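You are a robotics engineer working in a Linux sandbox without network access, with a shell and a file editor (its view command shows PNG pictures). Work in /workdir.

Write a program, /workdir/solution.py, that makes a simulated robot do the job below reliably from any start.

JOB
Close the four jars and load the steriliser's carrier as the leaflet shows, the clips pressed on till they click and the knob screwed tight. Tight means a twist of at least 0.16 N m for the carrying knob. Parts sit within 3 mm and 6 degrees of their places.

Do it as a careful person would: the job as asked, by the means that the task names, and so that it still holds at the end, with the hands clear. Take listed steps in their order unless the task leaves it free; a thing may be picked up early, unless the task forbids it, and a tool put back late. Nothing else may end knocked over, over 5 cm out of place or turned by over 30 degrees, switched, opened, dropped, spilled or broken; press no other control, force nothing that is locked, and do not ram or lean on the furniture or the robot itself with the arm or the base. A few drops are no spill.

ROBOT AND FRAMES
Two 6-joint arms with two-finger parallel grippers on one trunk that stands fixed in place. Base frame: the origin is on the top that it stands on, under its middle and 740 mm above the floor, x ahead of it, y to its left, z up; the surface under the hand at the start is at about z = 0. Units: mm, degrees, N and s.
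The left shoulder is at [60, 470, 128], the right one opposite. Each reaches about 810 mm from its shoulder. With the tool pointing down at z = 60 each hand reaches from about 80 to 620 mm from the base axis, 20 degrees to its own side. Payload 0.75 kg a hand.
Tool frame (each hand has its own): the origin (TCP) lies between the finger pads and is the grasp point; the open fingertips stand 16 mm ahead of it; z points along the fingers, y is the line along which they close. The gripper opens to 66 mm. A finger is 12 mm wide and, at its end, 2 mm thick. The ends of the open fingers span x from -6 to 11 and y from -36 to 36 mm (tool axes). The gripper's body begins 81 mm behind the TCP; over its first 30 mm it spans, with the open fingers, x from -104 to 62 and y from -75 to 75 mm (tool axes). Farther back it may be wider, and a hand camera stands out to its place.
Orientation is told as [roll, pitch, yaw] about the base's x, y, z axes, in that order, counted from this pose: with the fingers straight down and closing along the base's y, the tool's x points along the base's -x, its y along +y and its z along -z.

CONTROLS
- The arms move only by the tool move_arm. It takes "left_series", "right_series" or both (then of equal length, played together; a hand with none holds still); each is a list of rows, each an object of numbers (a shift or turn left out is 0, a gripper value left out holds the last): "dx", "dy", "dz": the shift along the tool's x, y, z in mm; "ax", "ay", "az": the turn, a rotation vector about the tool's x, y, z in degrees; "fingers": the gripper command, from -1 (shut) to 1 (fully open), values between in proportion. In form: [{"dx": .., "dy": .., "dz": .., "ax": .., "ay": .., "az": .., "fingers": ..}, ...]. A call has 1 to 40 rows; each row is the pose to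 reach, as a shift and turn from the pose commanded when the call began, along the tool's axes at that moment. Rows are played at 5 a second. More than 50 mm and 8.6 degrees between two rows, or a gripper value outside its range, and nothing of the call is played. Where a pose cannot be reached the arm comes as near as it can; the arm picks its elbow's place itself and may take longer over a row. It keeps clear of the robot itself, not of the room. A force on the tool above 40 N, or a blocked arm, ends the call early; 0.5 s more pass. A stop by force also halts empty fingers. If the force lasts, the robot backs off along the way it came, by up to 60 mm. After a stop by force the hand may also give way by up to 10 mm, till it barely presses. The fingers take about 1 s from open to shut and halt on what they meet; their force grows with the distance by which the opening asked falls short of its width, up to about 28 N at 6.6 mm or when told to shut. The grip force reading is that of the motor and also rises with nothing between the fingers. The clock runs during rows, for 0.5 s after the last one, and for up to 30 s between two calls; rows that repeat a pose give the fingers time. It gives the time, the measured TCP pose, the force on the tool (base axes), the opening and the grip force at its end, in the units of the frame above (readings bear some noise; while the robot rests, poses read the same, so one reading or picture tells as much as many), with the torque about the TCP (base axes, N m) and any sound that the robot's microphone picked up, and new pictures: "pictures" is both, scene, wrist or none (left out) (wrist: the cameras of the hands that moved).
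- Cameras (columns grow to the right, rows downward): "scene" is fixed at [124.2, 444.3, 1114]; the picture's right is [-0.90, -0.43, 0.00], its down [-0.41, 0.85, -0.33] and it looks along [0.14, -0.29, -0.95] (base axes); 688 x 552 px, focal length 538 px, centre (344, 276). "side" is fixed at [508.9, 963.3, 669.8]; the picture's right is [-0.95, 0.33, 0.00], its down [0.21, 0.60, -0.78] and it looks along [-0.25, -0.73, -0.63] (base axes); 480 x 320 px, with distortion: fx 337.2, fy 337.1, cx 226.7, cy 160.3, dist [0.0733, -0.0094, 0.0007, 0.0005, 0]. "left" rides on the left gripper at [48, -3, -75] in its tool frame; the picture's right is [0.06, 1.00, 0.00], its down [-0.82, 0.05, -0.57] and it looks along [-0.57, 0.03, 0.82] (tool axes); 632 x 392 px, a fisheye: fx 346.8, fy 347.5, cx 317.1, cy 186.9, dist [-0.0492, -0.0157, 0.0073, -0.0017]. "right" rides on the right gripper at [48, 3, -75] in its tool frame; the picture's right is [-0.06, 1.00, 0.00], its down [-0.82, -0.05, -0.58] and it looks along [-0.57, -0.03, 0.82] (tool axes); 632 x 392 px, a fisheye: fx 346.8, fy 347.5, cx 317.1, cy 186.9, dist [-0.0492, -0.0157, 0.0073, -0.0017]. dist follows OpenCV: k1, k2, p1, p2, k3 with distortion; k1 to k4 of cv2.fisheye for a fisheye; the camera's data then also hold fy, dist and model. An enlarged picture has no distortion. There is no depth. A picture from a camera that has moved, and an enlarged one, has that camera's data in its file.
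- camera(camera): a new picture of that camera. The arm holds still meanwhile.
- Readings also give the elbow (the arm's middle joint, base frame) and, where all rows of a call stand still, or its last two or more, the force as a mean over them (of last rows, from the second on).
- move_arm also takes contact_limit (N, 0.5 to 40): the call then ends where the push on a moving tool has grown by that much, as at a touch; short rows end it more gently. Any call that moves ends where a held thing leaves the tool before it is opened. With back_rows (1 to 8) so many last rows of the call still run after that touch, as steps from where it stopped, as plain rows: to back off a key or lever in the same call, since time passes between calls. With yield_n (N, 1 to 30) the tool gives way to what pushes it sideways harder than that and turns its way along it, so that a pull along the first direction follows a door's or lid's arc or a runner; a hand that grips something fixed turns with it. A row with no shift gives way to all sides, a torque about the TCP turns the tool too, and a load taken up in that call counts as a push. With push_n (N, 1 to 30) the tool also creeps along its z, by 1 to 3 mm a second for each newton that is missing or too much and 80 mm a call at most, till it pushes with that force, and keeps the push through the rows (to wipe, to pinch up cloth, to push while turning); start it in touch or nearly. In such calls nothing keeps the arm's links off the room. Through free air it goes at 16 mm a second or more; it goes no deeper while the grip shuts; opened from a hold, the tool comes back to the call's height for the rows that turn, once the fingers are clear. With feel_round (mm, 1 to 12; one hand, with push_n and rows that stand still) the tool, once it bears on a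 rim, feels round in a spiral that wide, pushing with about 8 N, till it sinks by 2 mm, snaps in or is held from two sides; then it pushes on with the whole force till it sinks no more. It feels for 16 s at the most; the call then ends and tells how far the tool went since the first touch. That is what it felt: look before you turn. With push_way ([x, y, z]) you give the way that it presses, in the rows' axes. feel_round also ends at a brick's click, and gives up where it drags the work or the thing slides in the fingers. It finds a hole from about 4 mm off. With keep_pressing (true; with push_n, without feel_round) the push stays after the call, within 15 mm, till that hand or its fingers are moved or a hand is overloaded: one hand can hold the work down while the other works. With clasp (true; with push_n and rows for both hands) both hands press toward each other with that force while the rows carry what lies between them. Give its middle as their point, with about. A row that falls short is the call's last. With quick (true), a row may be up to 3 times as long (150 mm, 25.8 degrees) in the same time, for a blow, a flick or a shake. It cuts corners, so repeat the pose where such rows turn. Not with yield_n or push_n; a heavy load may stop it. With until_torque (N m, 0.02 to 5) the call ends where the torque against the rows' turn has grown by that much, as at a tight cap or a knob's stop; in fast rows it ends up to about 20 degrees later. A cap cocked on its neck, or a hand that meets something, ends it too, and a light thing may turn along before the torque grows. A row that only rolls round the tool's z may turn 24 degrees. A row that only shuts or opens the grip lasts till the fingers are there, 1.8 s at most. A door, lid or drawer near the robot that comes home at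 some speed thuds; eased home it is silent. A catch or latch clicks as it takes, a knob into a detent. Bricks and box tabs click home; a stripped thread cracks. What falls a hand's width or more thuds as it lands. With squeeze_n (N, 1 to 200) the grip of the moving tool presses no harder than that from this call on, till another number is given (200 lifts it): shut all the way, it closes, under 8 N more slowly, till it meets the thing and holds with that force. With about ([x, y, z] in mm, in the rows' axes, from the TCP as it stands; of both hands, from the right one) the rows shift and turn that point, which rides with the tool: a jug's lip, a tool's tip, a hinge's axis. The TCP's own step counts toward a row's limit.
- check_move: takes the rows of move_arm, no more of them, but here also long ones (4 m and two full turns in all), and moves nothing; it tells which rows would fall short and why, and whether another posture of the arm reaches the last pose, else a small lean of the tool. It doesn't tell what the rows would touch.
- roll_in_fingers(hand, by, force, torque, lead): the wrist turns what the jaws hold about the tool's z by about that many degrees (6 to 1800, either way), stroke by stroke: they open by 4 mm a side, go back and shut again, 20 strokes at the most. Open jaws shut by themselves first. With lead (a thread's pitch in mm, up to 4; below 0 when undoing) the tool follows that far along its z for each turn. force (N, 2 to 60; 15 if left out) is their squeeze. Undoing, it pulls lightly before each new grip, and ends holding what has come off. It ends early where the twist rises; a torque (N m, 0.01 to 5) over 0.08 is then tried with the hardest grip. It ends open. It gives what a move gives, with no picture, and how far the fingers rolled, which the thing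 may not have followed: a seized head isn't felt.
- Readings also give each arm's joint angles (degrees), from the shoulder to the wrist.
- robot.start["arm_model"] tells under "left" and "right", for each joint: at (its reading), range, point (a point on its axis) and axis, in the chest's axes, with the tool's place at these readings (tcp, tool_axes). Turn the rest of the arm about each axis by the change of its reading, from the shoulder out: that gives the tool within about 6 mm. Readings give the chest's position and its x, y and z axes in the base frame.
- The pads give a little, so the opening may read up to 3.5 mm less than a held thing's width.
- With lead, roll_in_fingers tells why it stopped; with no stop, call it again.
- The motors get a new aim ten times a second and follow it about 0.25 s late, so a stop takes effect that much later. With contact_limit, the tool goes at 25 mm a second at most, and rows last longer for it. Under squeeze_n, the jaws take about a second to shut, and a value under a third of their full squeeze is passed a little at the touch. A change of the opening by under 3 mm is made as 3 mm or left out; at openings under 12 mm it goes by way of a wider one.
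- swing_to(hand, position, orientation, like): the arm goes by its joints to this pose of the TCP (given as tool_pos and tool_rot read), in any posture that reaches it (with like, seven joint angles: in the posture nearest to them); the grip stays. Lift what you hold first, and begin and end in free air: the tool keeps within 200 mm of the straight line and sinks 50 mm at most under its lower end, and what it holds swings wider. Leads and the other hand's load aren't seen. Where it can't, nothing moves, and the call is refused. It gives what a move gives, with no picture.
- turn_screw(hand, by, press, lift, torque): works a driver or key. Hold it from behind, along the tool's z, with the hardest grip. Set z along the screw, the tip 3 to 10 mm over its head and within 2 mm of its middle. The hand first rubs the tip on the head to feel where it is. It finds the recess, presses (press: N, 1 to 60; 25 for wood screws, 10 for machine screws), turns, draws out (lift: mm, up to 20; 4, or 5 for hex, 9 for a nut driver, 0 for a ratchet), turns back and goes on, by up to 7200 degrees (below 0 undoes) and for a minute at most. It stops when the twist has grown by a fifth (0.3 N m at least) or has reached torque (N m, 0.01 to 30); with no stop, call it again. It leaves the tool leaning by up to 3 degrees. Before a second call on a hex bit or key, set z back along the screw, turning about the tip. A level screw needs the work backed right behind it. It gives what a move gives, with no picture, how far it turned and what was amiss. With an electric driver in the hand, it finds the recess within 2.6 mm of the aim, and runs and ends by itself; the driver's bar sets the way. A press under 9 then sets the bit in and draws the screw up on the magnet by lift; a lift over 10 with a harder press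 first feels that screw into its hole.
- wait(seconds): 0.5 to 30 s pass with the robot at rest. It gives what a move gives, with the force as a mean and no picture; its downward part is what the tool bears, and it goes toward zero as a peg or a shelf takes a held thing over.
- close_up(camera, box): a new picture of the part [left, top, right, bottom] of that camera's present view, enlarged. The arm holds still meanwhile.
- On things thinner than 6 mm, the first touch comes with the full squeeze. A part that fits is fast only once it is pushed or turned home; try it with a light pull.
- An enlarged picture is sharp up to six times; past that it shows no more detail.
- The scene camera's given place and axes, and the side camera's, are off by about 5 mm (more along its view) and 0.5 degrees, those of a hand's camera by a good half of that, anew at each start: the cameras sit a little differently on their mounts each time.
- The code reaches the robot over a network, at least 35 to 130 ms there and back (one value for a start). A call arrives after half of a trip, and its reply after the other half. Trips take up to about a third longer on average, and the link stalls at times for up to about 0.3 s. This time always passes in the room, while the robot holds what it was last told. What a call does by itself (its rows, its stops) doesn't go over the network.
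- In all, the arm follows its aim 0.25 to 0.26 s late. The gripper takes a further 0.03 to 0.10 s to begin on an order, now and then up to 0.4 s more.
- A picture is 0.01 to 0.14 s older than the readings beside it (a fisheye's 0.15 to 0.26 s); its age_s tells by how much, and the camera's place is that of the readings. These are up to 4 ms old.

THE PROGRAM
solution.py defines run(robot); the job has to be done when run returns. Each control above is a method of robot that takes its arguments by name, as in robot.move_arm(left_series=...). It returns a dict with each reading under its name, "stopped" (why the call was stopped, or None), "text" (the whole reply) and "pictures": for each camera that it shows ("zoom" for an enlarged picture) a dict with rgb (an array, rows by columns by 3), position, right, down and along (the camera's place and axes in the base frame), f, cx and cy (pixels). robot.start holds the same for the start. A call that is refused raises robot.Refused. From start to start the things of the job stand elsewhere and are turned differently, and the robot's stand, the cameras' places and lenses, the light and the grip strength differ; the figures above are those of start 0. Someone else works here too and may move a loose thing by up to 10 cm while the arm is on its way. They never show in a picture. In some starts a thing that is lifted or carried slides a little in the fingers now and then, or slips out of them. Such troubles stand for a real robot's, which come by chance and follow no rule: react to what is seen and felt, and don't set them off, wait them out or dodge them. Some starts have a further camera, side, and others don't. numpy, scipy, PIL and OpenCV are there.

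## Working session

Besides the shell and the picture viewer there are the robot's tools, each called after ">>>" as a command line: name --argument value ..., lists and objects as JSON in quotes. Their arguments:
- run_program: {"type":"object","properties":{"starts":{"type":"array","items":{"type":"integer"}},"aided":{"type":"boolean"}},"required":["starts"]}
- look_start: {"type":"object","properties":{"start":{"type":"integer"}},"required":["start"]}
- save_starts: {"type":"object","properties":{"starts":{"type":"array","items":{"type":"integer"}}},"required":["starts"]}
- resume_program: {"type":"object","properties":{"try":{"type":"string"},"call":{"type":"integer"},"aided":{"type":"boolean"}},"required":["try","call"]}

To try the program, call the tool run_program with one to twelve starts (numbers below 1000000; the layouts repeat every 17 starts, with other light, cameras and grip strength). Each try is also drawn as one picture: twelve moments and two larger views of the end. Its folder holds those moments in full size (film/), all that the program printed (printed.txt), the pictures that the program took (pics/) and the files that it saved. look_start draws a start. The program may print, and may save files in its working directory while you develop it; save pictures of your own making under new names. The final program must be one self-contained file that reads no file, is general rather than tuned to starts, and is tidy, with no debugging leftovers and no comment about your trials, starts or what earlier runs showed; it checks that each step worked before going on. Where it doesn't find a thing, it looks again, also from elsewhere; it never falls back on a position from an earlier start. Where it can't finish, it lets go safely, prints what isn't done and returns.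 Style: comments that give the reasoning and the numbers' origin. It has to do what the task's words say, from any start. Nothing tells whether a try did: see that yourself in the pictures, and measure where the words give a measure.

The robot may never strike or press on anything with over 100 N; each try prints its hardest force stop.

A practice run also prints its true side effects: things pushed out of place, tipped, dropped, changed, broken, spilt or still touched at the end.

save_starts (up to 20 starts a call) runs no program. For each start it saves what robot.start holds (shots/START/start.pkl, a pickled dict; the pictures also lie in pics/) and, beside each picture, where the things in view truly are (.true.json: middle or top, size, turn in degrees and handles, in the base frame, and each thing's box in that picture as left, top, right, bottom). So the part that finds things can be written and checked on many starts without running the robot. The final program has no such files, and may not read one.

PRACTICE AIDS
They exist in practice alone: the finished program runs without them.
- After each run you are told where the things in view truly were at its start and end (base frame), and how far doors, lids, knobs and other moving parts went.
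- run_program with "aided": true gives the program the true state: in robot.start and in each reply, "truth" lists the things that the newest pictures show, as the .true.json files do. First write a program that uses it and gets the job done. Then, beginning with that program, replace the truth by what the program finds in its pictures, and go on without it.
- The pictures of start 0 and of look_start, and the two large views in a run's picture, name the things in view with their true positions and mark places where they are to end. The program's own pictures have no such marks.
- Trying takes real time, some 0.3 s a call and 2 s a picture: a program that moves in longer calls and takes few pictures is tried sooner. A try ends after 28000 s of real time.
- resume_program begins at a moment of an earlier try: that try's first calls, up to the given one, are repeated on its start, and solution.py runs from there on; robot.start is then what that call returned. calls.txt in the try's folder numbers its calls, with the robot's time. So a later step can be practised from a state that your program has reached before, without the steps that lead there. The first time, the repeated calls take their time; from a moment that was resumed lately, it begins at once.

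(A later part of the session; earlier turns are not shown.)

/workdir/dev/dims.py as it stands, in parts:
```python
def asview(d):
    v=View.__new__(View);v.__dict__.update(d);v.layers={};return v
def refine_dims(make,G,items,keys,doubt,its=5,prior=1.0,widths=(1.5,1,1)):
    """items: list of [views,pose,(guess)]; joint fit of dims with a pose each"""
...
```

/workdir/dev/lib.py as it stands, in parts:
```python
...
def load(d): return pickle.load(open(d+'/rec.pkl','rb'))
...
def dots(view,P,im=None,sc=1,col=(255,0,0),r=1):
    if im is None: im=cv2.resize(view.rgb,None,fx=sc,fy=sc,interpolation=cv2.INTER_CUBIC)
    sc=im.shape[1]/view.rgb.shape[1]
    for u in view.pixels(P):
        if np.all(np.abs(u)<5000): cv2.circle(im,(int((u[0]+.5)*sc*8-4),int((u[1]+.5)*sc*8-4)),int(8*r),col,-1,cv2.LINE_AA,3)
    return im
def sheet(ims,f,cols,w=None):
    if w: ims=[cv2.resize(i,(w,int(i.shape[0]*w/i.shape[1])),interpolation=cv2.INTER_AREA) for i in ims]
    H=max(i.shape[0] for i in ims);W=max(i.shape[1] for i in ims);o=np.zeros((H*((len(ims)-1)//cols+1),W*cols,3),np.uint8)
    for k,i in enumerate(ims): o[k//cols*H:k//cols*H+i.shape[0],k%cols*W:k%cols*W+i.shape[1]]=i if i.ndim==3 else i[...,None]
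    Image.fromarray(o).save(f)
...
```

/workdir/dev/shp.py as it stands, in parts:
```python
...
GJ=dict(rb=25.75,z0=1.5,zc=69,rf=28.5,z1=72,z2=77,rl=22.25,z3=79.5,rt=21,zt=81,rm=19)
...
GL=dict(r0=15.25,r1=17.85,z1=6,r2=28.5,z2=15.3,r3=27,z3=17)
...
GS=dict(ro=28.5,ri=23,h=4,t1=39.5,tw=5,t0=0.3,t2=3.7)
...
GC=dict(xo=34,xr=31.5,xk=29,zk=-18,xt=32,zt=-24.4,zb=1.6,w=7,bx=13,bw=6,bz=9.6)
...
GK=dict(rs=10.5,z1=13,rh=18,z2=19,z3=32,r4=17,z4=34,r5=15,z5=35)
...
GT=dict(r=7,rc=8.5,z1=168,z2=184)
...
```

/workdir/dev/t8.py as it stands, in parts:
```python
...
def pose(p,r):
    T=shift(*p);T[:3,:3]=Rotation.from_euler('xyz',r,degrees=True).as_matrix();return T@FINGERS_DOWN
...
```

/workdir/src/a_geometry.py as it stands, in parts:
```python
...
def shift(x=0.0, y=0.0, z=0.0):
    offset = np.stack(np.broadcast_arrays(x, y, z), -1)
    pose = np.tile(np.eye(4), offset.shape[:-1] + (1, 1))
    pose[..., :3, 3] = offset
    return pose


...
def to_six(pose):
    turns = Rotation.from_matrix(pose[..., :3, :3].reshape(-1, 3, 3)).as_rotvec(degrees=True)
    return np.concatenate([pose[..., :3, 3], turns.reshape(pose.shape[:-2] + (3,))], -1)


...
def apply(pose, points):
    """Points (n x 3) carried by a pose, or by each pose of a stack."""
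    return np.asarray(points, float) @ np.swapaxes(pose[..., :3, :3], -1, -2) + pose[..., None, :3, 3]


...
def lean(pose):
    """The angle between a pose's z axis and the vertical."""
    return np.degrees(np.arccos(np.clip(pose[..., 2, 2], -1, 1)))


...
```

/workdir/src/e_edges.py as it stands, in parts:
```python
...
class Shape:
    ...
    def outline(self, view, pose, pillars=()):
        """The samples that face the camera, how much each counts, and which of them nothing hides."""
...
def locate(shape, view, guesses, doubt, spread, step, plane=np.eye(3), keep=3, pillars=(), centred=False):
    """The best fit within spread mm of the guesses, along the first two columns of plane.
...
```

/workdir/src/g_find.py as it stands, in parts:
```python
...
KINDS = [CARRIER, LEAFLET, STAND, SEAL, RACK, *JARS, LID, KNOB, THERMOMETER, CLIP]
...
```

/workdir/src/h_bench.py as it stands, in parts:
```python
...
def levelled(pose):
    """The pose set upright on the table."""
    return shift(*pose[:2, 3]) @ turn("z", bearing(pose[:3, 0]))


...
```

View /tmp/a.png

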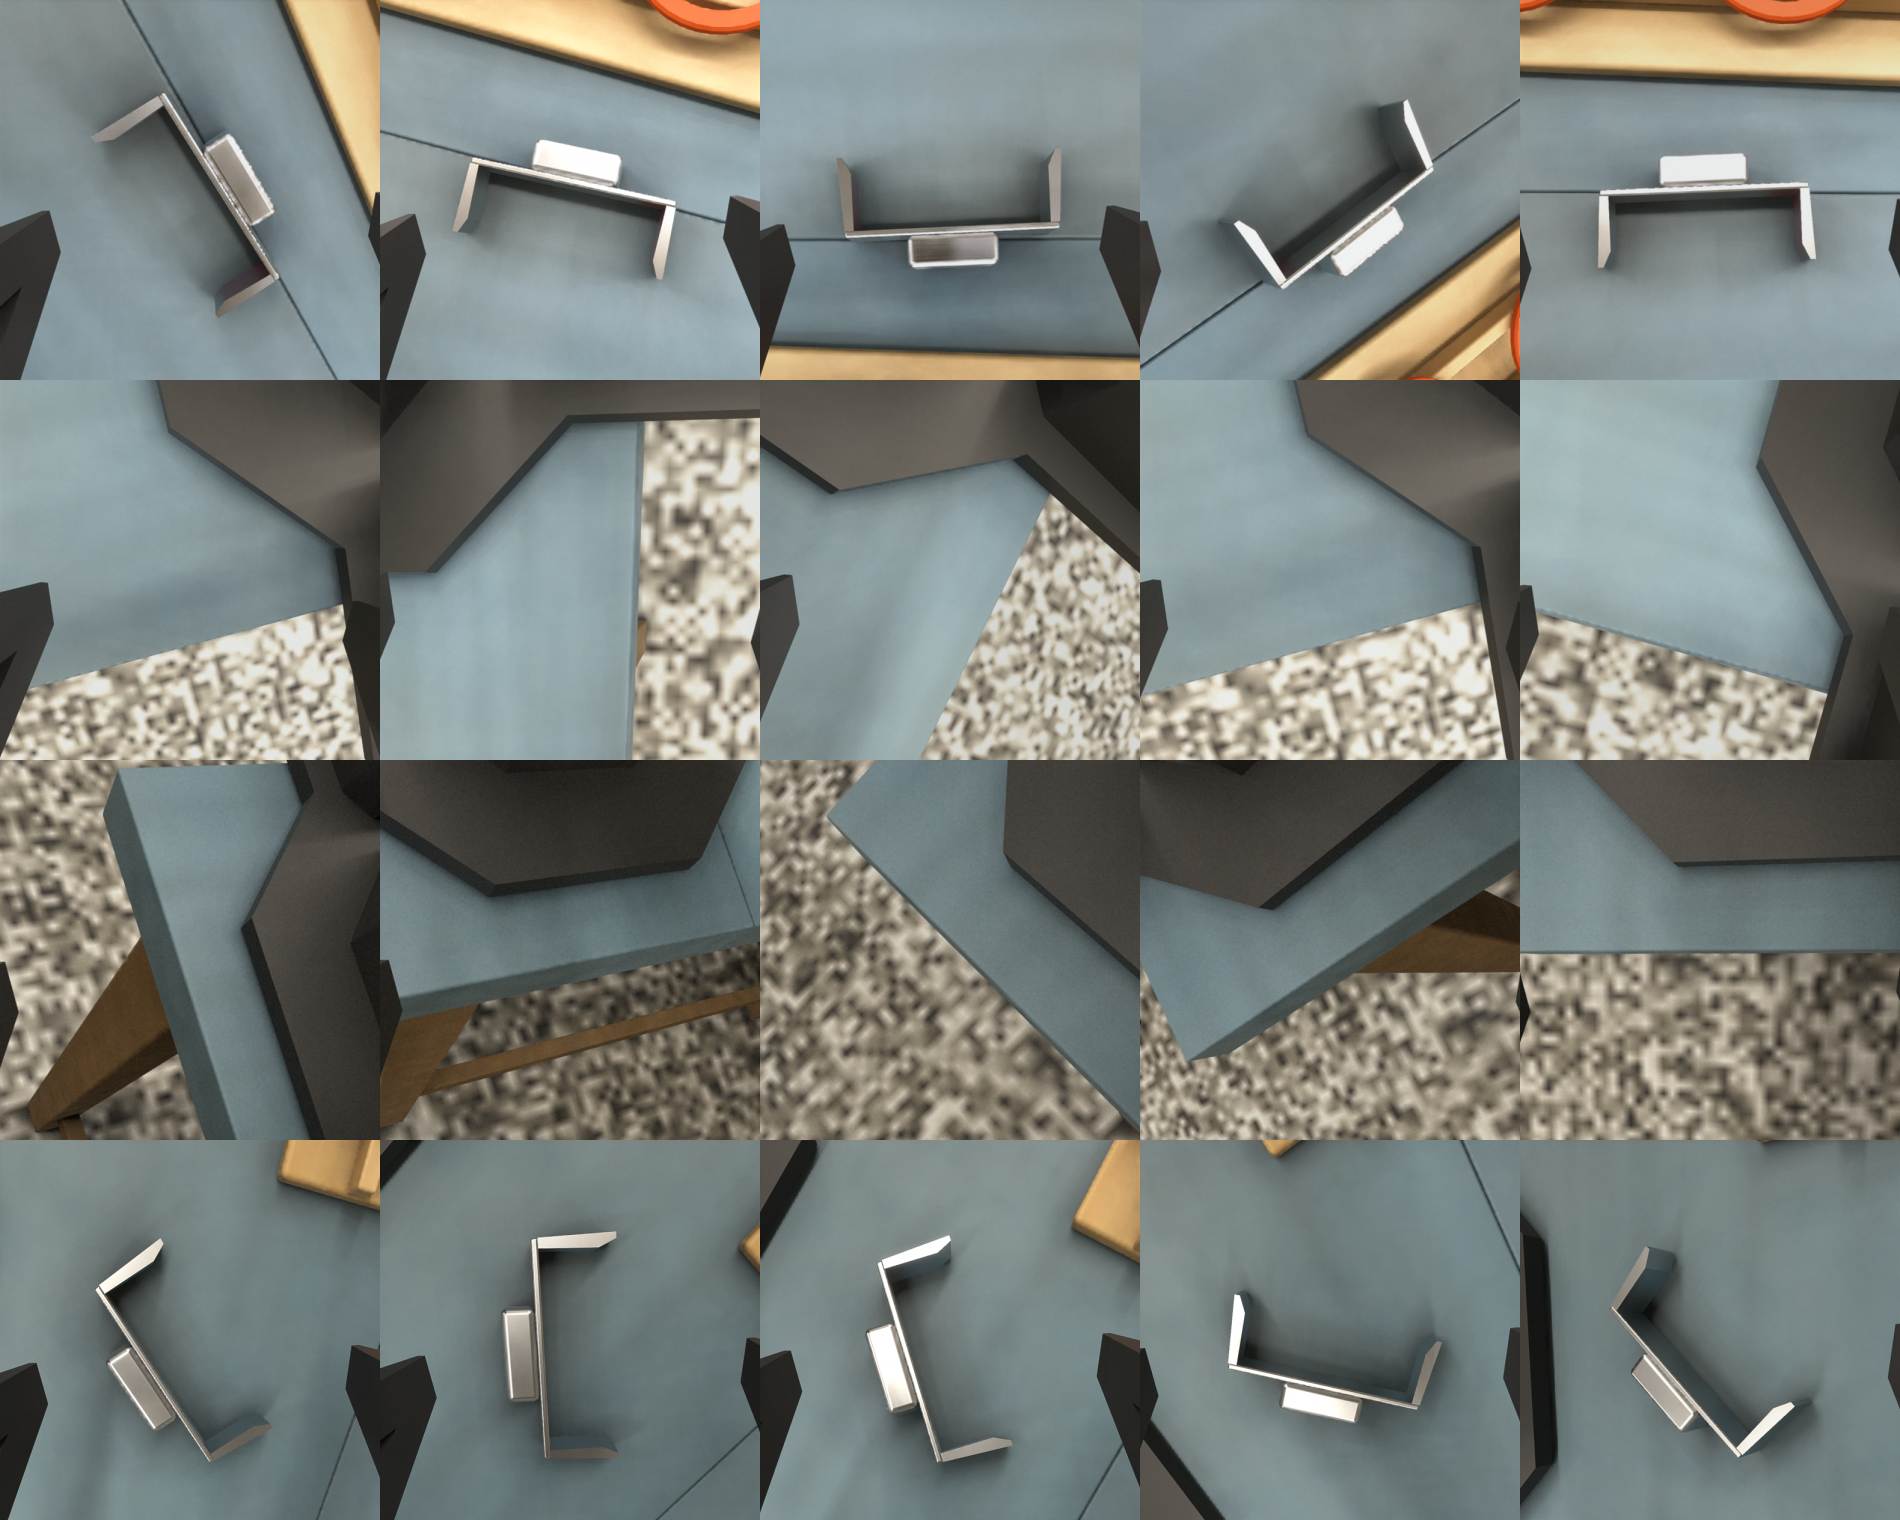

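View /tmp/b.png

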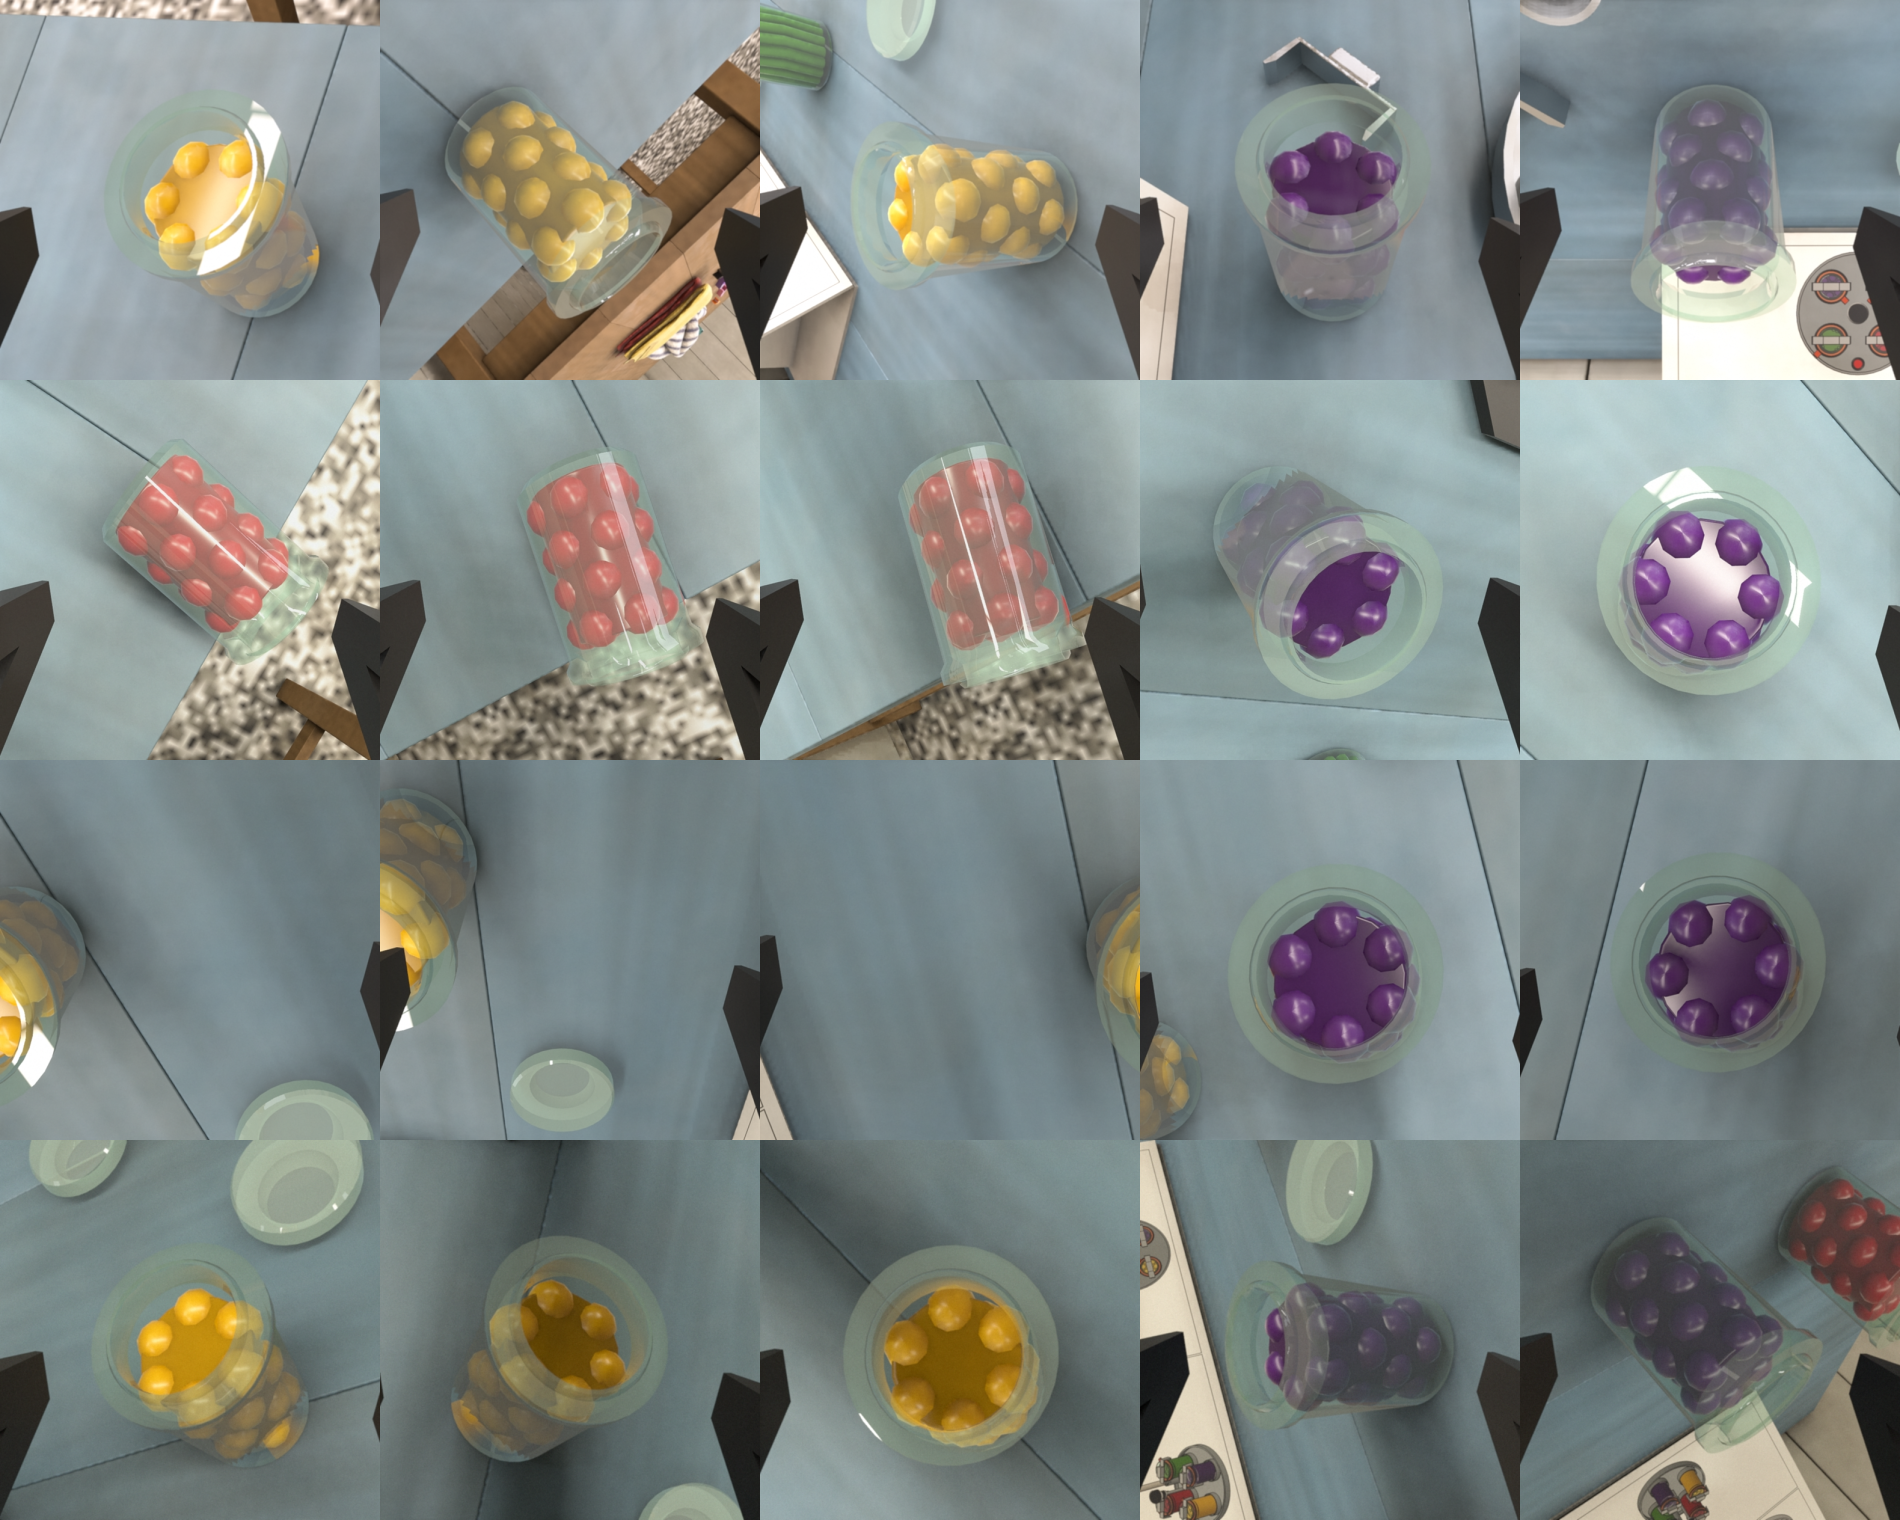

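View /tmp/c.png

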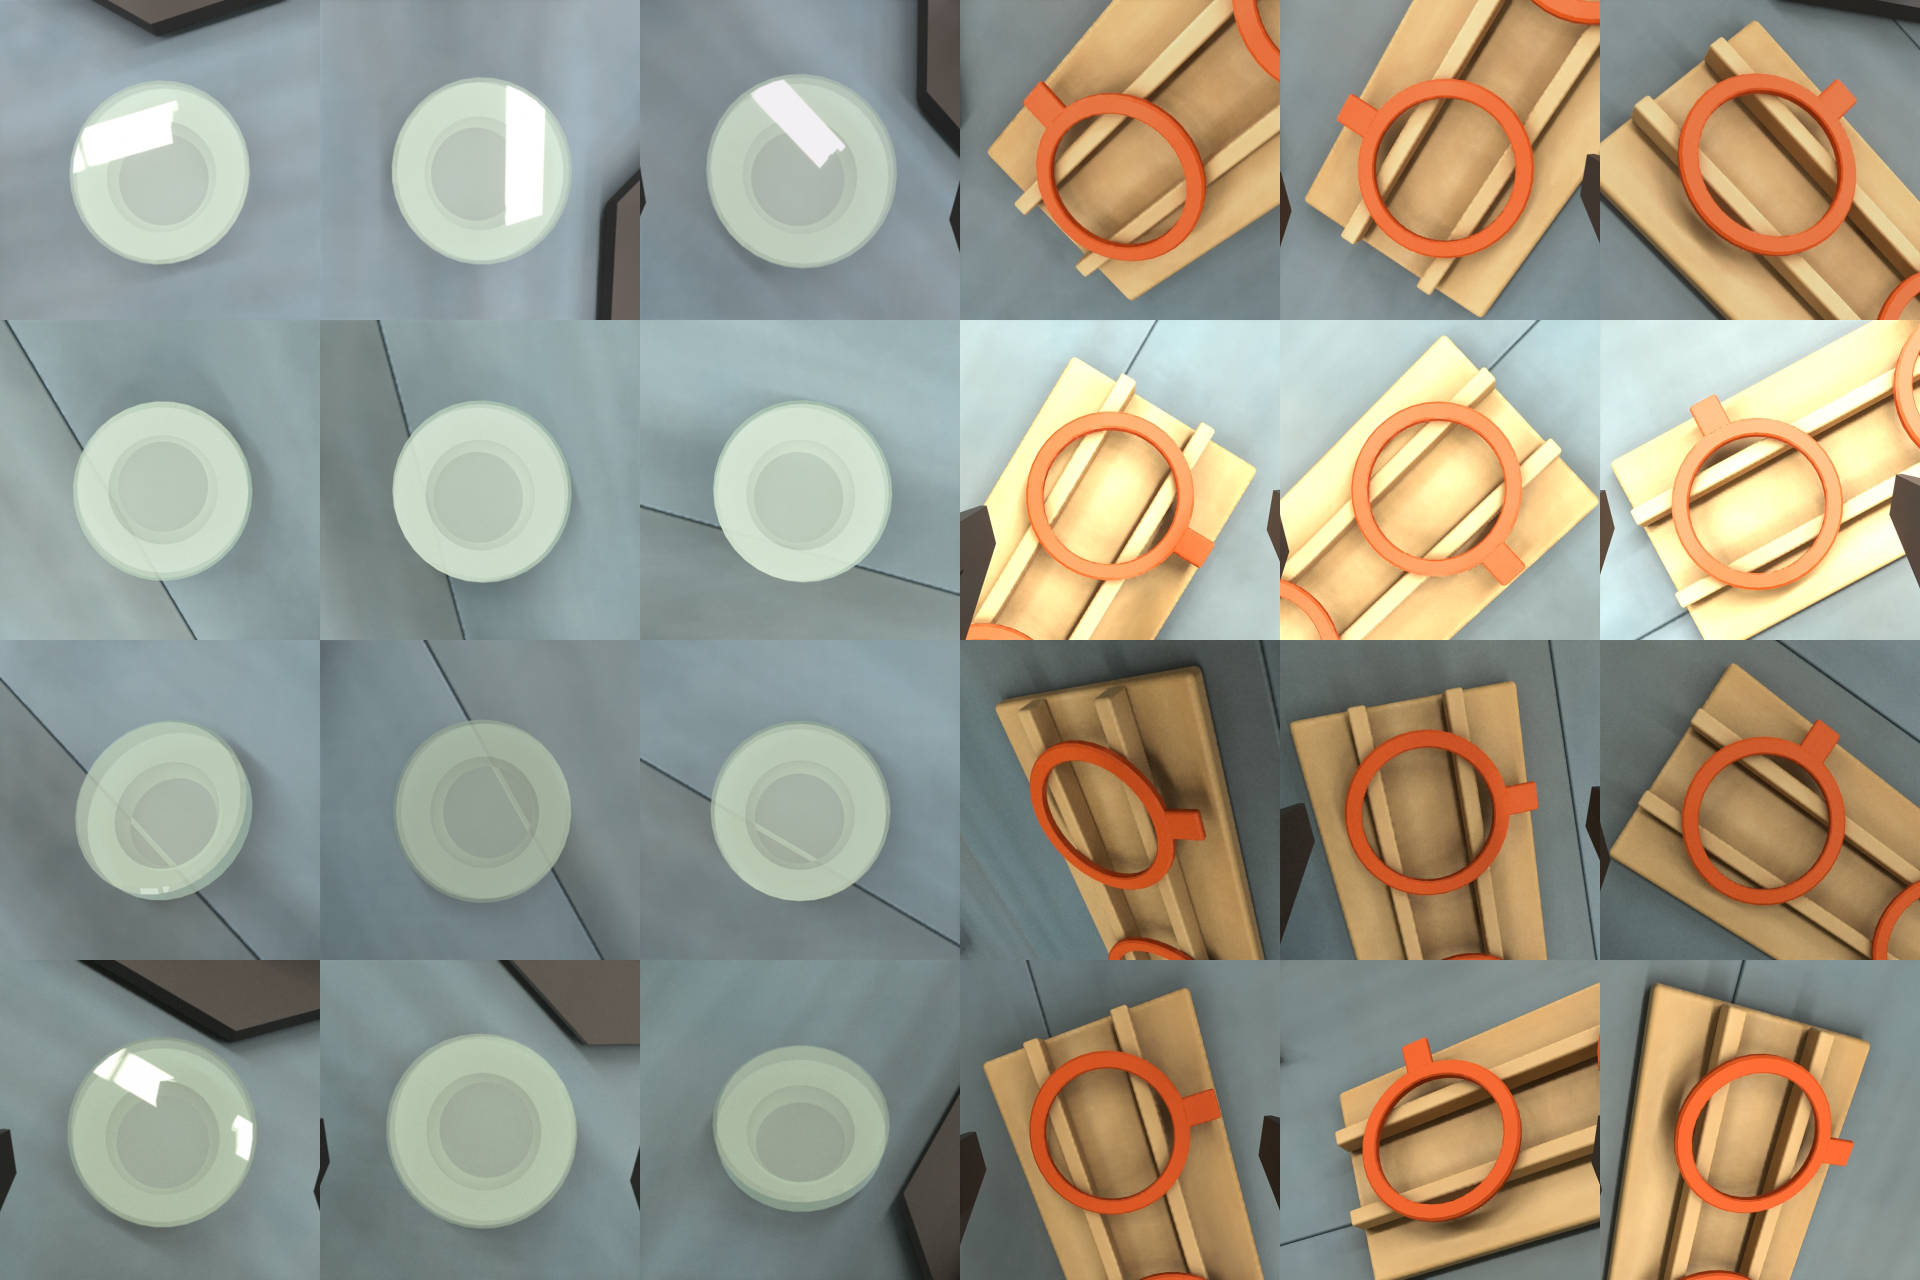

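View /tmp/d.png

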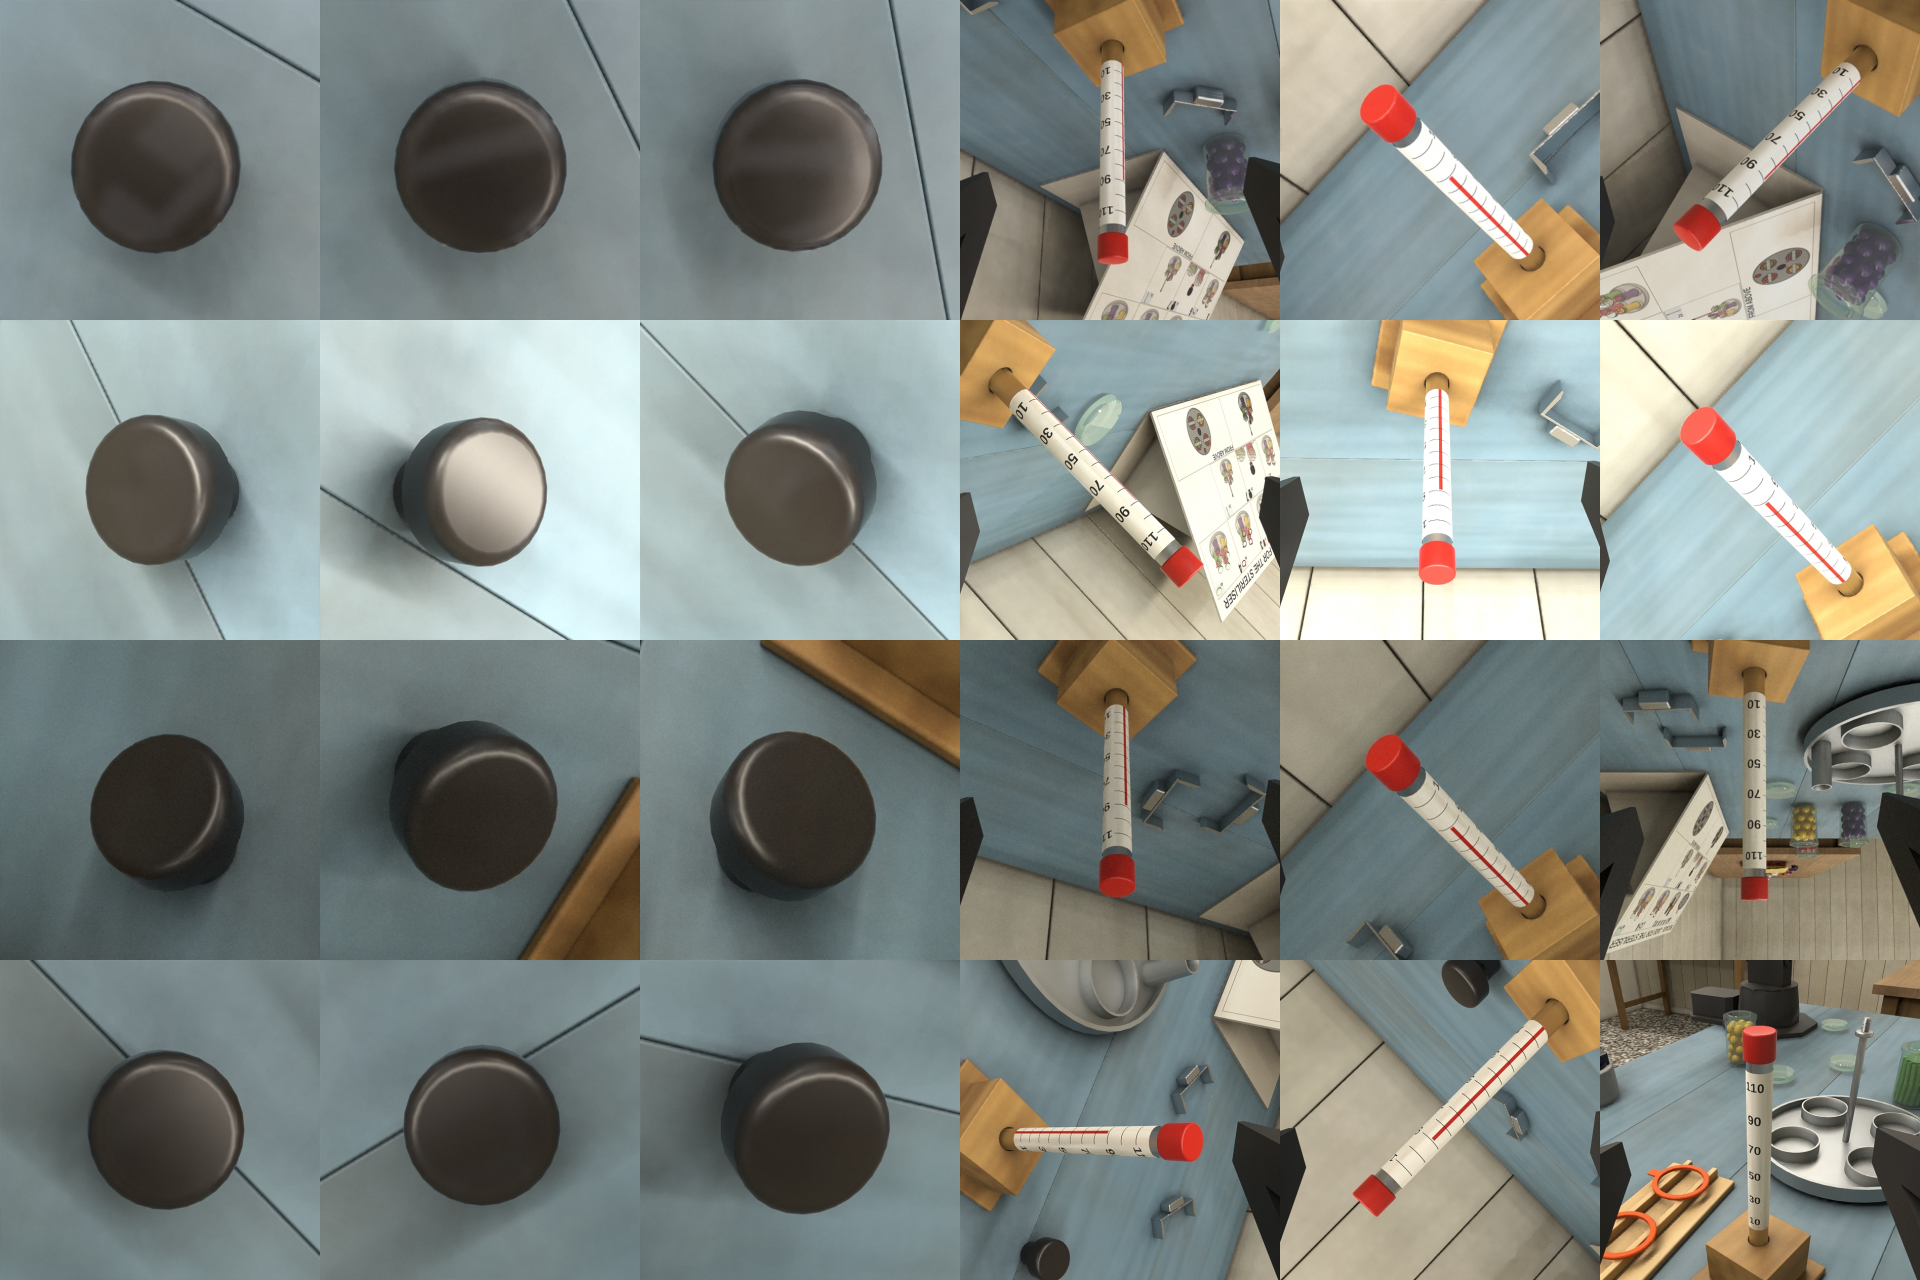

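```bash
cd /workdir; cat > dev/d2.py <<'E'
exec(open('dev/lib.py').read());exec(open('dev/dims.py').read());exec(open('dev/shp.py').read())
L=[(s,n,p,asview(d)) for s,n,p,d in pickle.load(open('/tmp/looks.pkl','rb'))]
for s,n,p,v in L: v.pose=shift(0,0,6)@v.pose
which=sys.argv[1]
K={k.name:k for k in KINDS}
sel=[(s,n,p,v) for s,n,p,v in L if which in n and not(n=='clip' and s in(22,26)) and not(n=='mirabelle jar' and s==26)]
items=[];ims=[]
for s,n,p,v in sel:
    g=shift(0,0,6)@p
    if lean(g)<10: g=shift(0,0,{'seal':16,'thermometer':6}.get(n,0))@levelled(g)
    elif n=='clip': g[2,3]=7
    f=locate(K[n].shape,v,[g],[3,3,2,.3,.3,4],8,1)
    print(s,n,to_six(f.pose),round(f.score,2))
    gg=f.pose.copy();gg[2,3]=g[2,3] if n!='cherry jar' else f.pose[2,3]
    items.append([[v],f.pose,gg])
mk,G={'jar':(mk_jar,GJ),'lid':(mk_lid,GL),'seal':(mk_seal,GS),'clip':(mk_clip,GC),'knob':(mk_knob,GK),'thermometer':(mk_thermo,GT)}[which]
keys=[k for k in G if k not in sys.argv[2:]]
G=refine_dims(mk,G,items,keys,[3,3,.6,.2,.2,4],its=6,widths=(3,2,1.5))
sh=mk(G)
for vs,p,g in items:
    v=vs[0];e,c,fr=sh.outline(v,p);ims.append(dots(v,apply(p,e[:,:3]),r=1.2,col=(255,0,0) if which!='seal' else (0,0,255)));print(round(p[2,3],1),end=' ')
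sheet(ims[:12],'/tmp/a.png',4,480)
E
python3 dev/d2.py jar
```

```text
17 mirabelle jar [468.71 601.21   0.97   0.18   0.36  -1.32] 0.55
17 mirabelle jar [469.55 602.69   1.31   0.26   0.01  -1.83] 0.56
17 mirabelle jar [470.12 599.31   0.58  -0.25  -0.12  -1.25] 0.51
17 damson jar [550.09  85.83   0.1   -0.03   0.14  -0.2 ] 0.45
17 damson jar [550.83  87.17   1.16   0.03  -0.04  -0.17] 0.55
22 cherry jar [174.51 638.81  29.36 -60.8   71.73  63.22] 0.34
22 cherry jar [171.03 638.17  29.85 -60.26  72.04  62.64] 0.37
22 cherry jar [176.23 634.73  29.99 -60.43  71.8   62.95] 0.37
22 damson jar [237.74 355.58  -0.28   0.    -0.12   1.75] 0.54
22 damson jar [236.21 354.27   0.75   0.01   0.58   2.55] 0.74
26 damson jar [378.11 342.26   1.16  -0.02   0.01  -1.47] 0.69
26 damson jar [378.55 342.15   0.93   0.16   0.14  -1.34] 0.67
30 mirabelle jar [142.88 237.1    0.3    0.18  -0.4   -2.69] 0.52
30 mirabelle jar [142.48 237.44   0.46   0.46  -0.12  -2.02] 0.56
30 mirabelle jar [141.84 237.18   0.93   0.46   0.13  -2.65] 0.67
30 damson jar [439.57 412.69   0.45  -0.15  -0.17   0.2 ] 0.55
30 damson jar [439.9  414.42   0.72   0.12  -0.21   0.01] 0.57
{'rb': 25.75, 'z0': 1.63, 'zc': 68.74, 'rf': 28.58, 'z1': 71.98, 'z2': 76.95, 'rl': 22.27, 'z3': 79.5, 'rt': 21.0, 'zt': 80.92, 'rm': 19.09} 0.597
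{'rb': 25.75, 'z0': 1.68, 'zc': 68.37, 'rf': 28.64, 'z1': 71.95, 'z2': 76.91, 'rl': 22.31, 'z3': 79.5, 'rt': 21.03, 'zt': 80.82, 'rm': 19.19} 0.611
{'rb': 25.74, 'z0': 1.68, 'zc': 68.12, 'rf': 28.68, 'z1': 71.93, 'z2': 76.89, 'rl': 22.34, 'z3': 79.5, 'rt': 21.08, 'zt': 80.74, 'rm': 19.29} 0.621
{'rb': 25.73, 'z0': 1.7, 'zc': 68.07, 'rf': 28.69, 'z1': 71.95, 'z2': 76.91, 'rl': 22.34, 'z3': 79.5, 'rt': 21.1, 'zt': 80.69, 'rm': 19.38} 0.625
{'rb': 25.73, 'z0': 1.75, 'zc': 68.06, 'rf': 28.69, 'z1': 71.99, 'z2': 76.95, 'rl': 22.35, 'z3': 79.5, 'rt': 21.12, 'zt': 80.63, 'rm': 19.51} 0.627
{'rb': 25.72, 'z0': 1.81, 'zc': 68.06, 'rf': 28.68, 'z1': 72.05, 'z2': 77.0, 'rl': 22.34, 'z3': 79.5, 'rt': 21.13, 'zt': 80.56, 'rm': 19.67} 0.637
0.4 1.3 0.4 0.3 0.5 29.3 29.9 30.0 0.1 0.1 0.4 0.2 -0.1 0.1 0.2 0.3 0.7 
```

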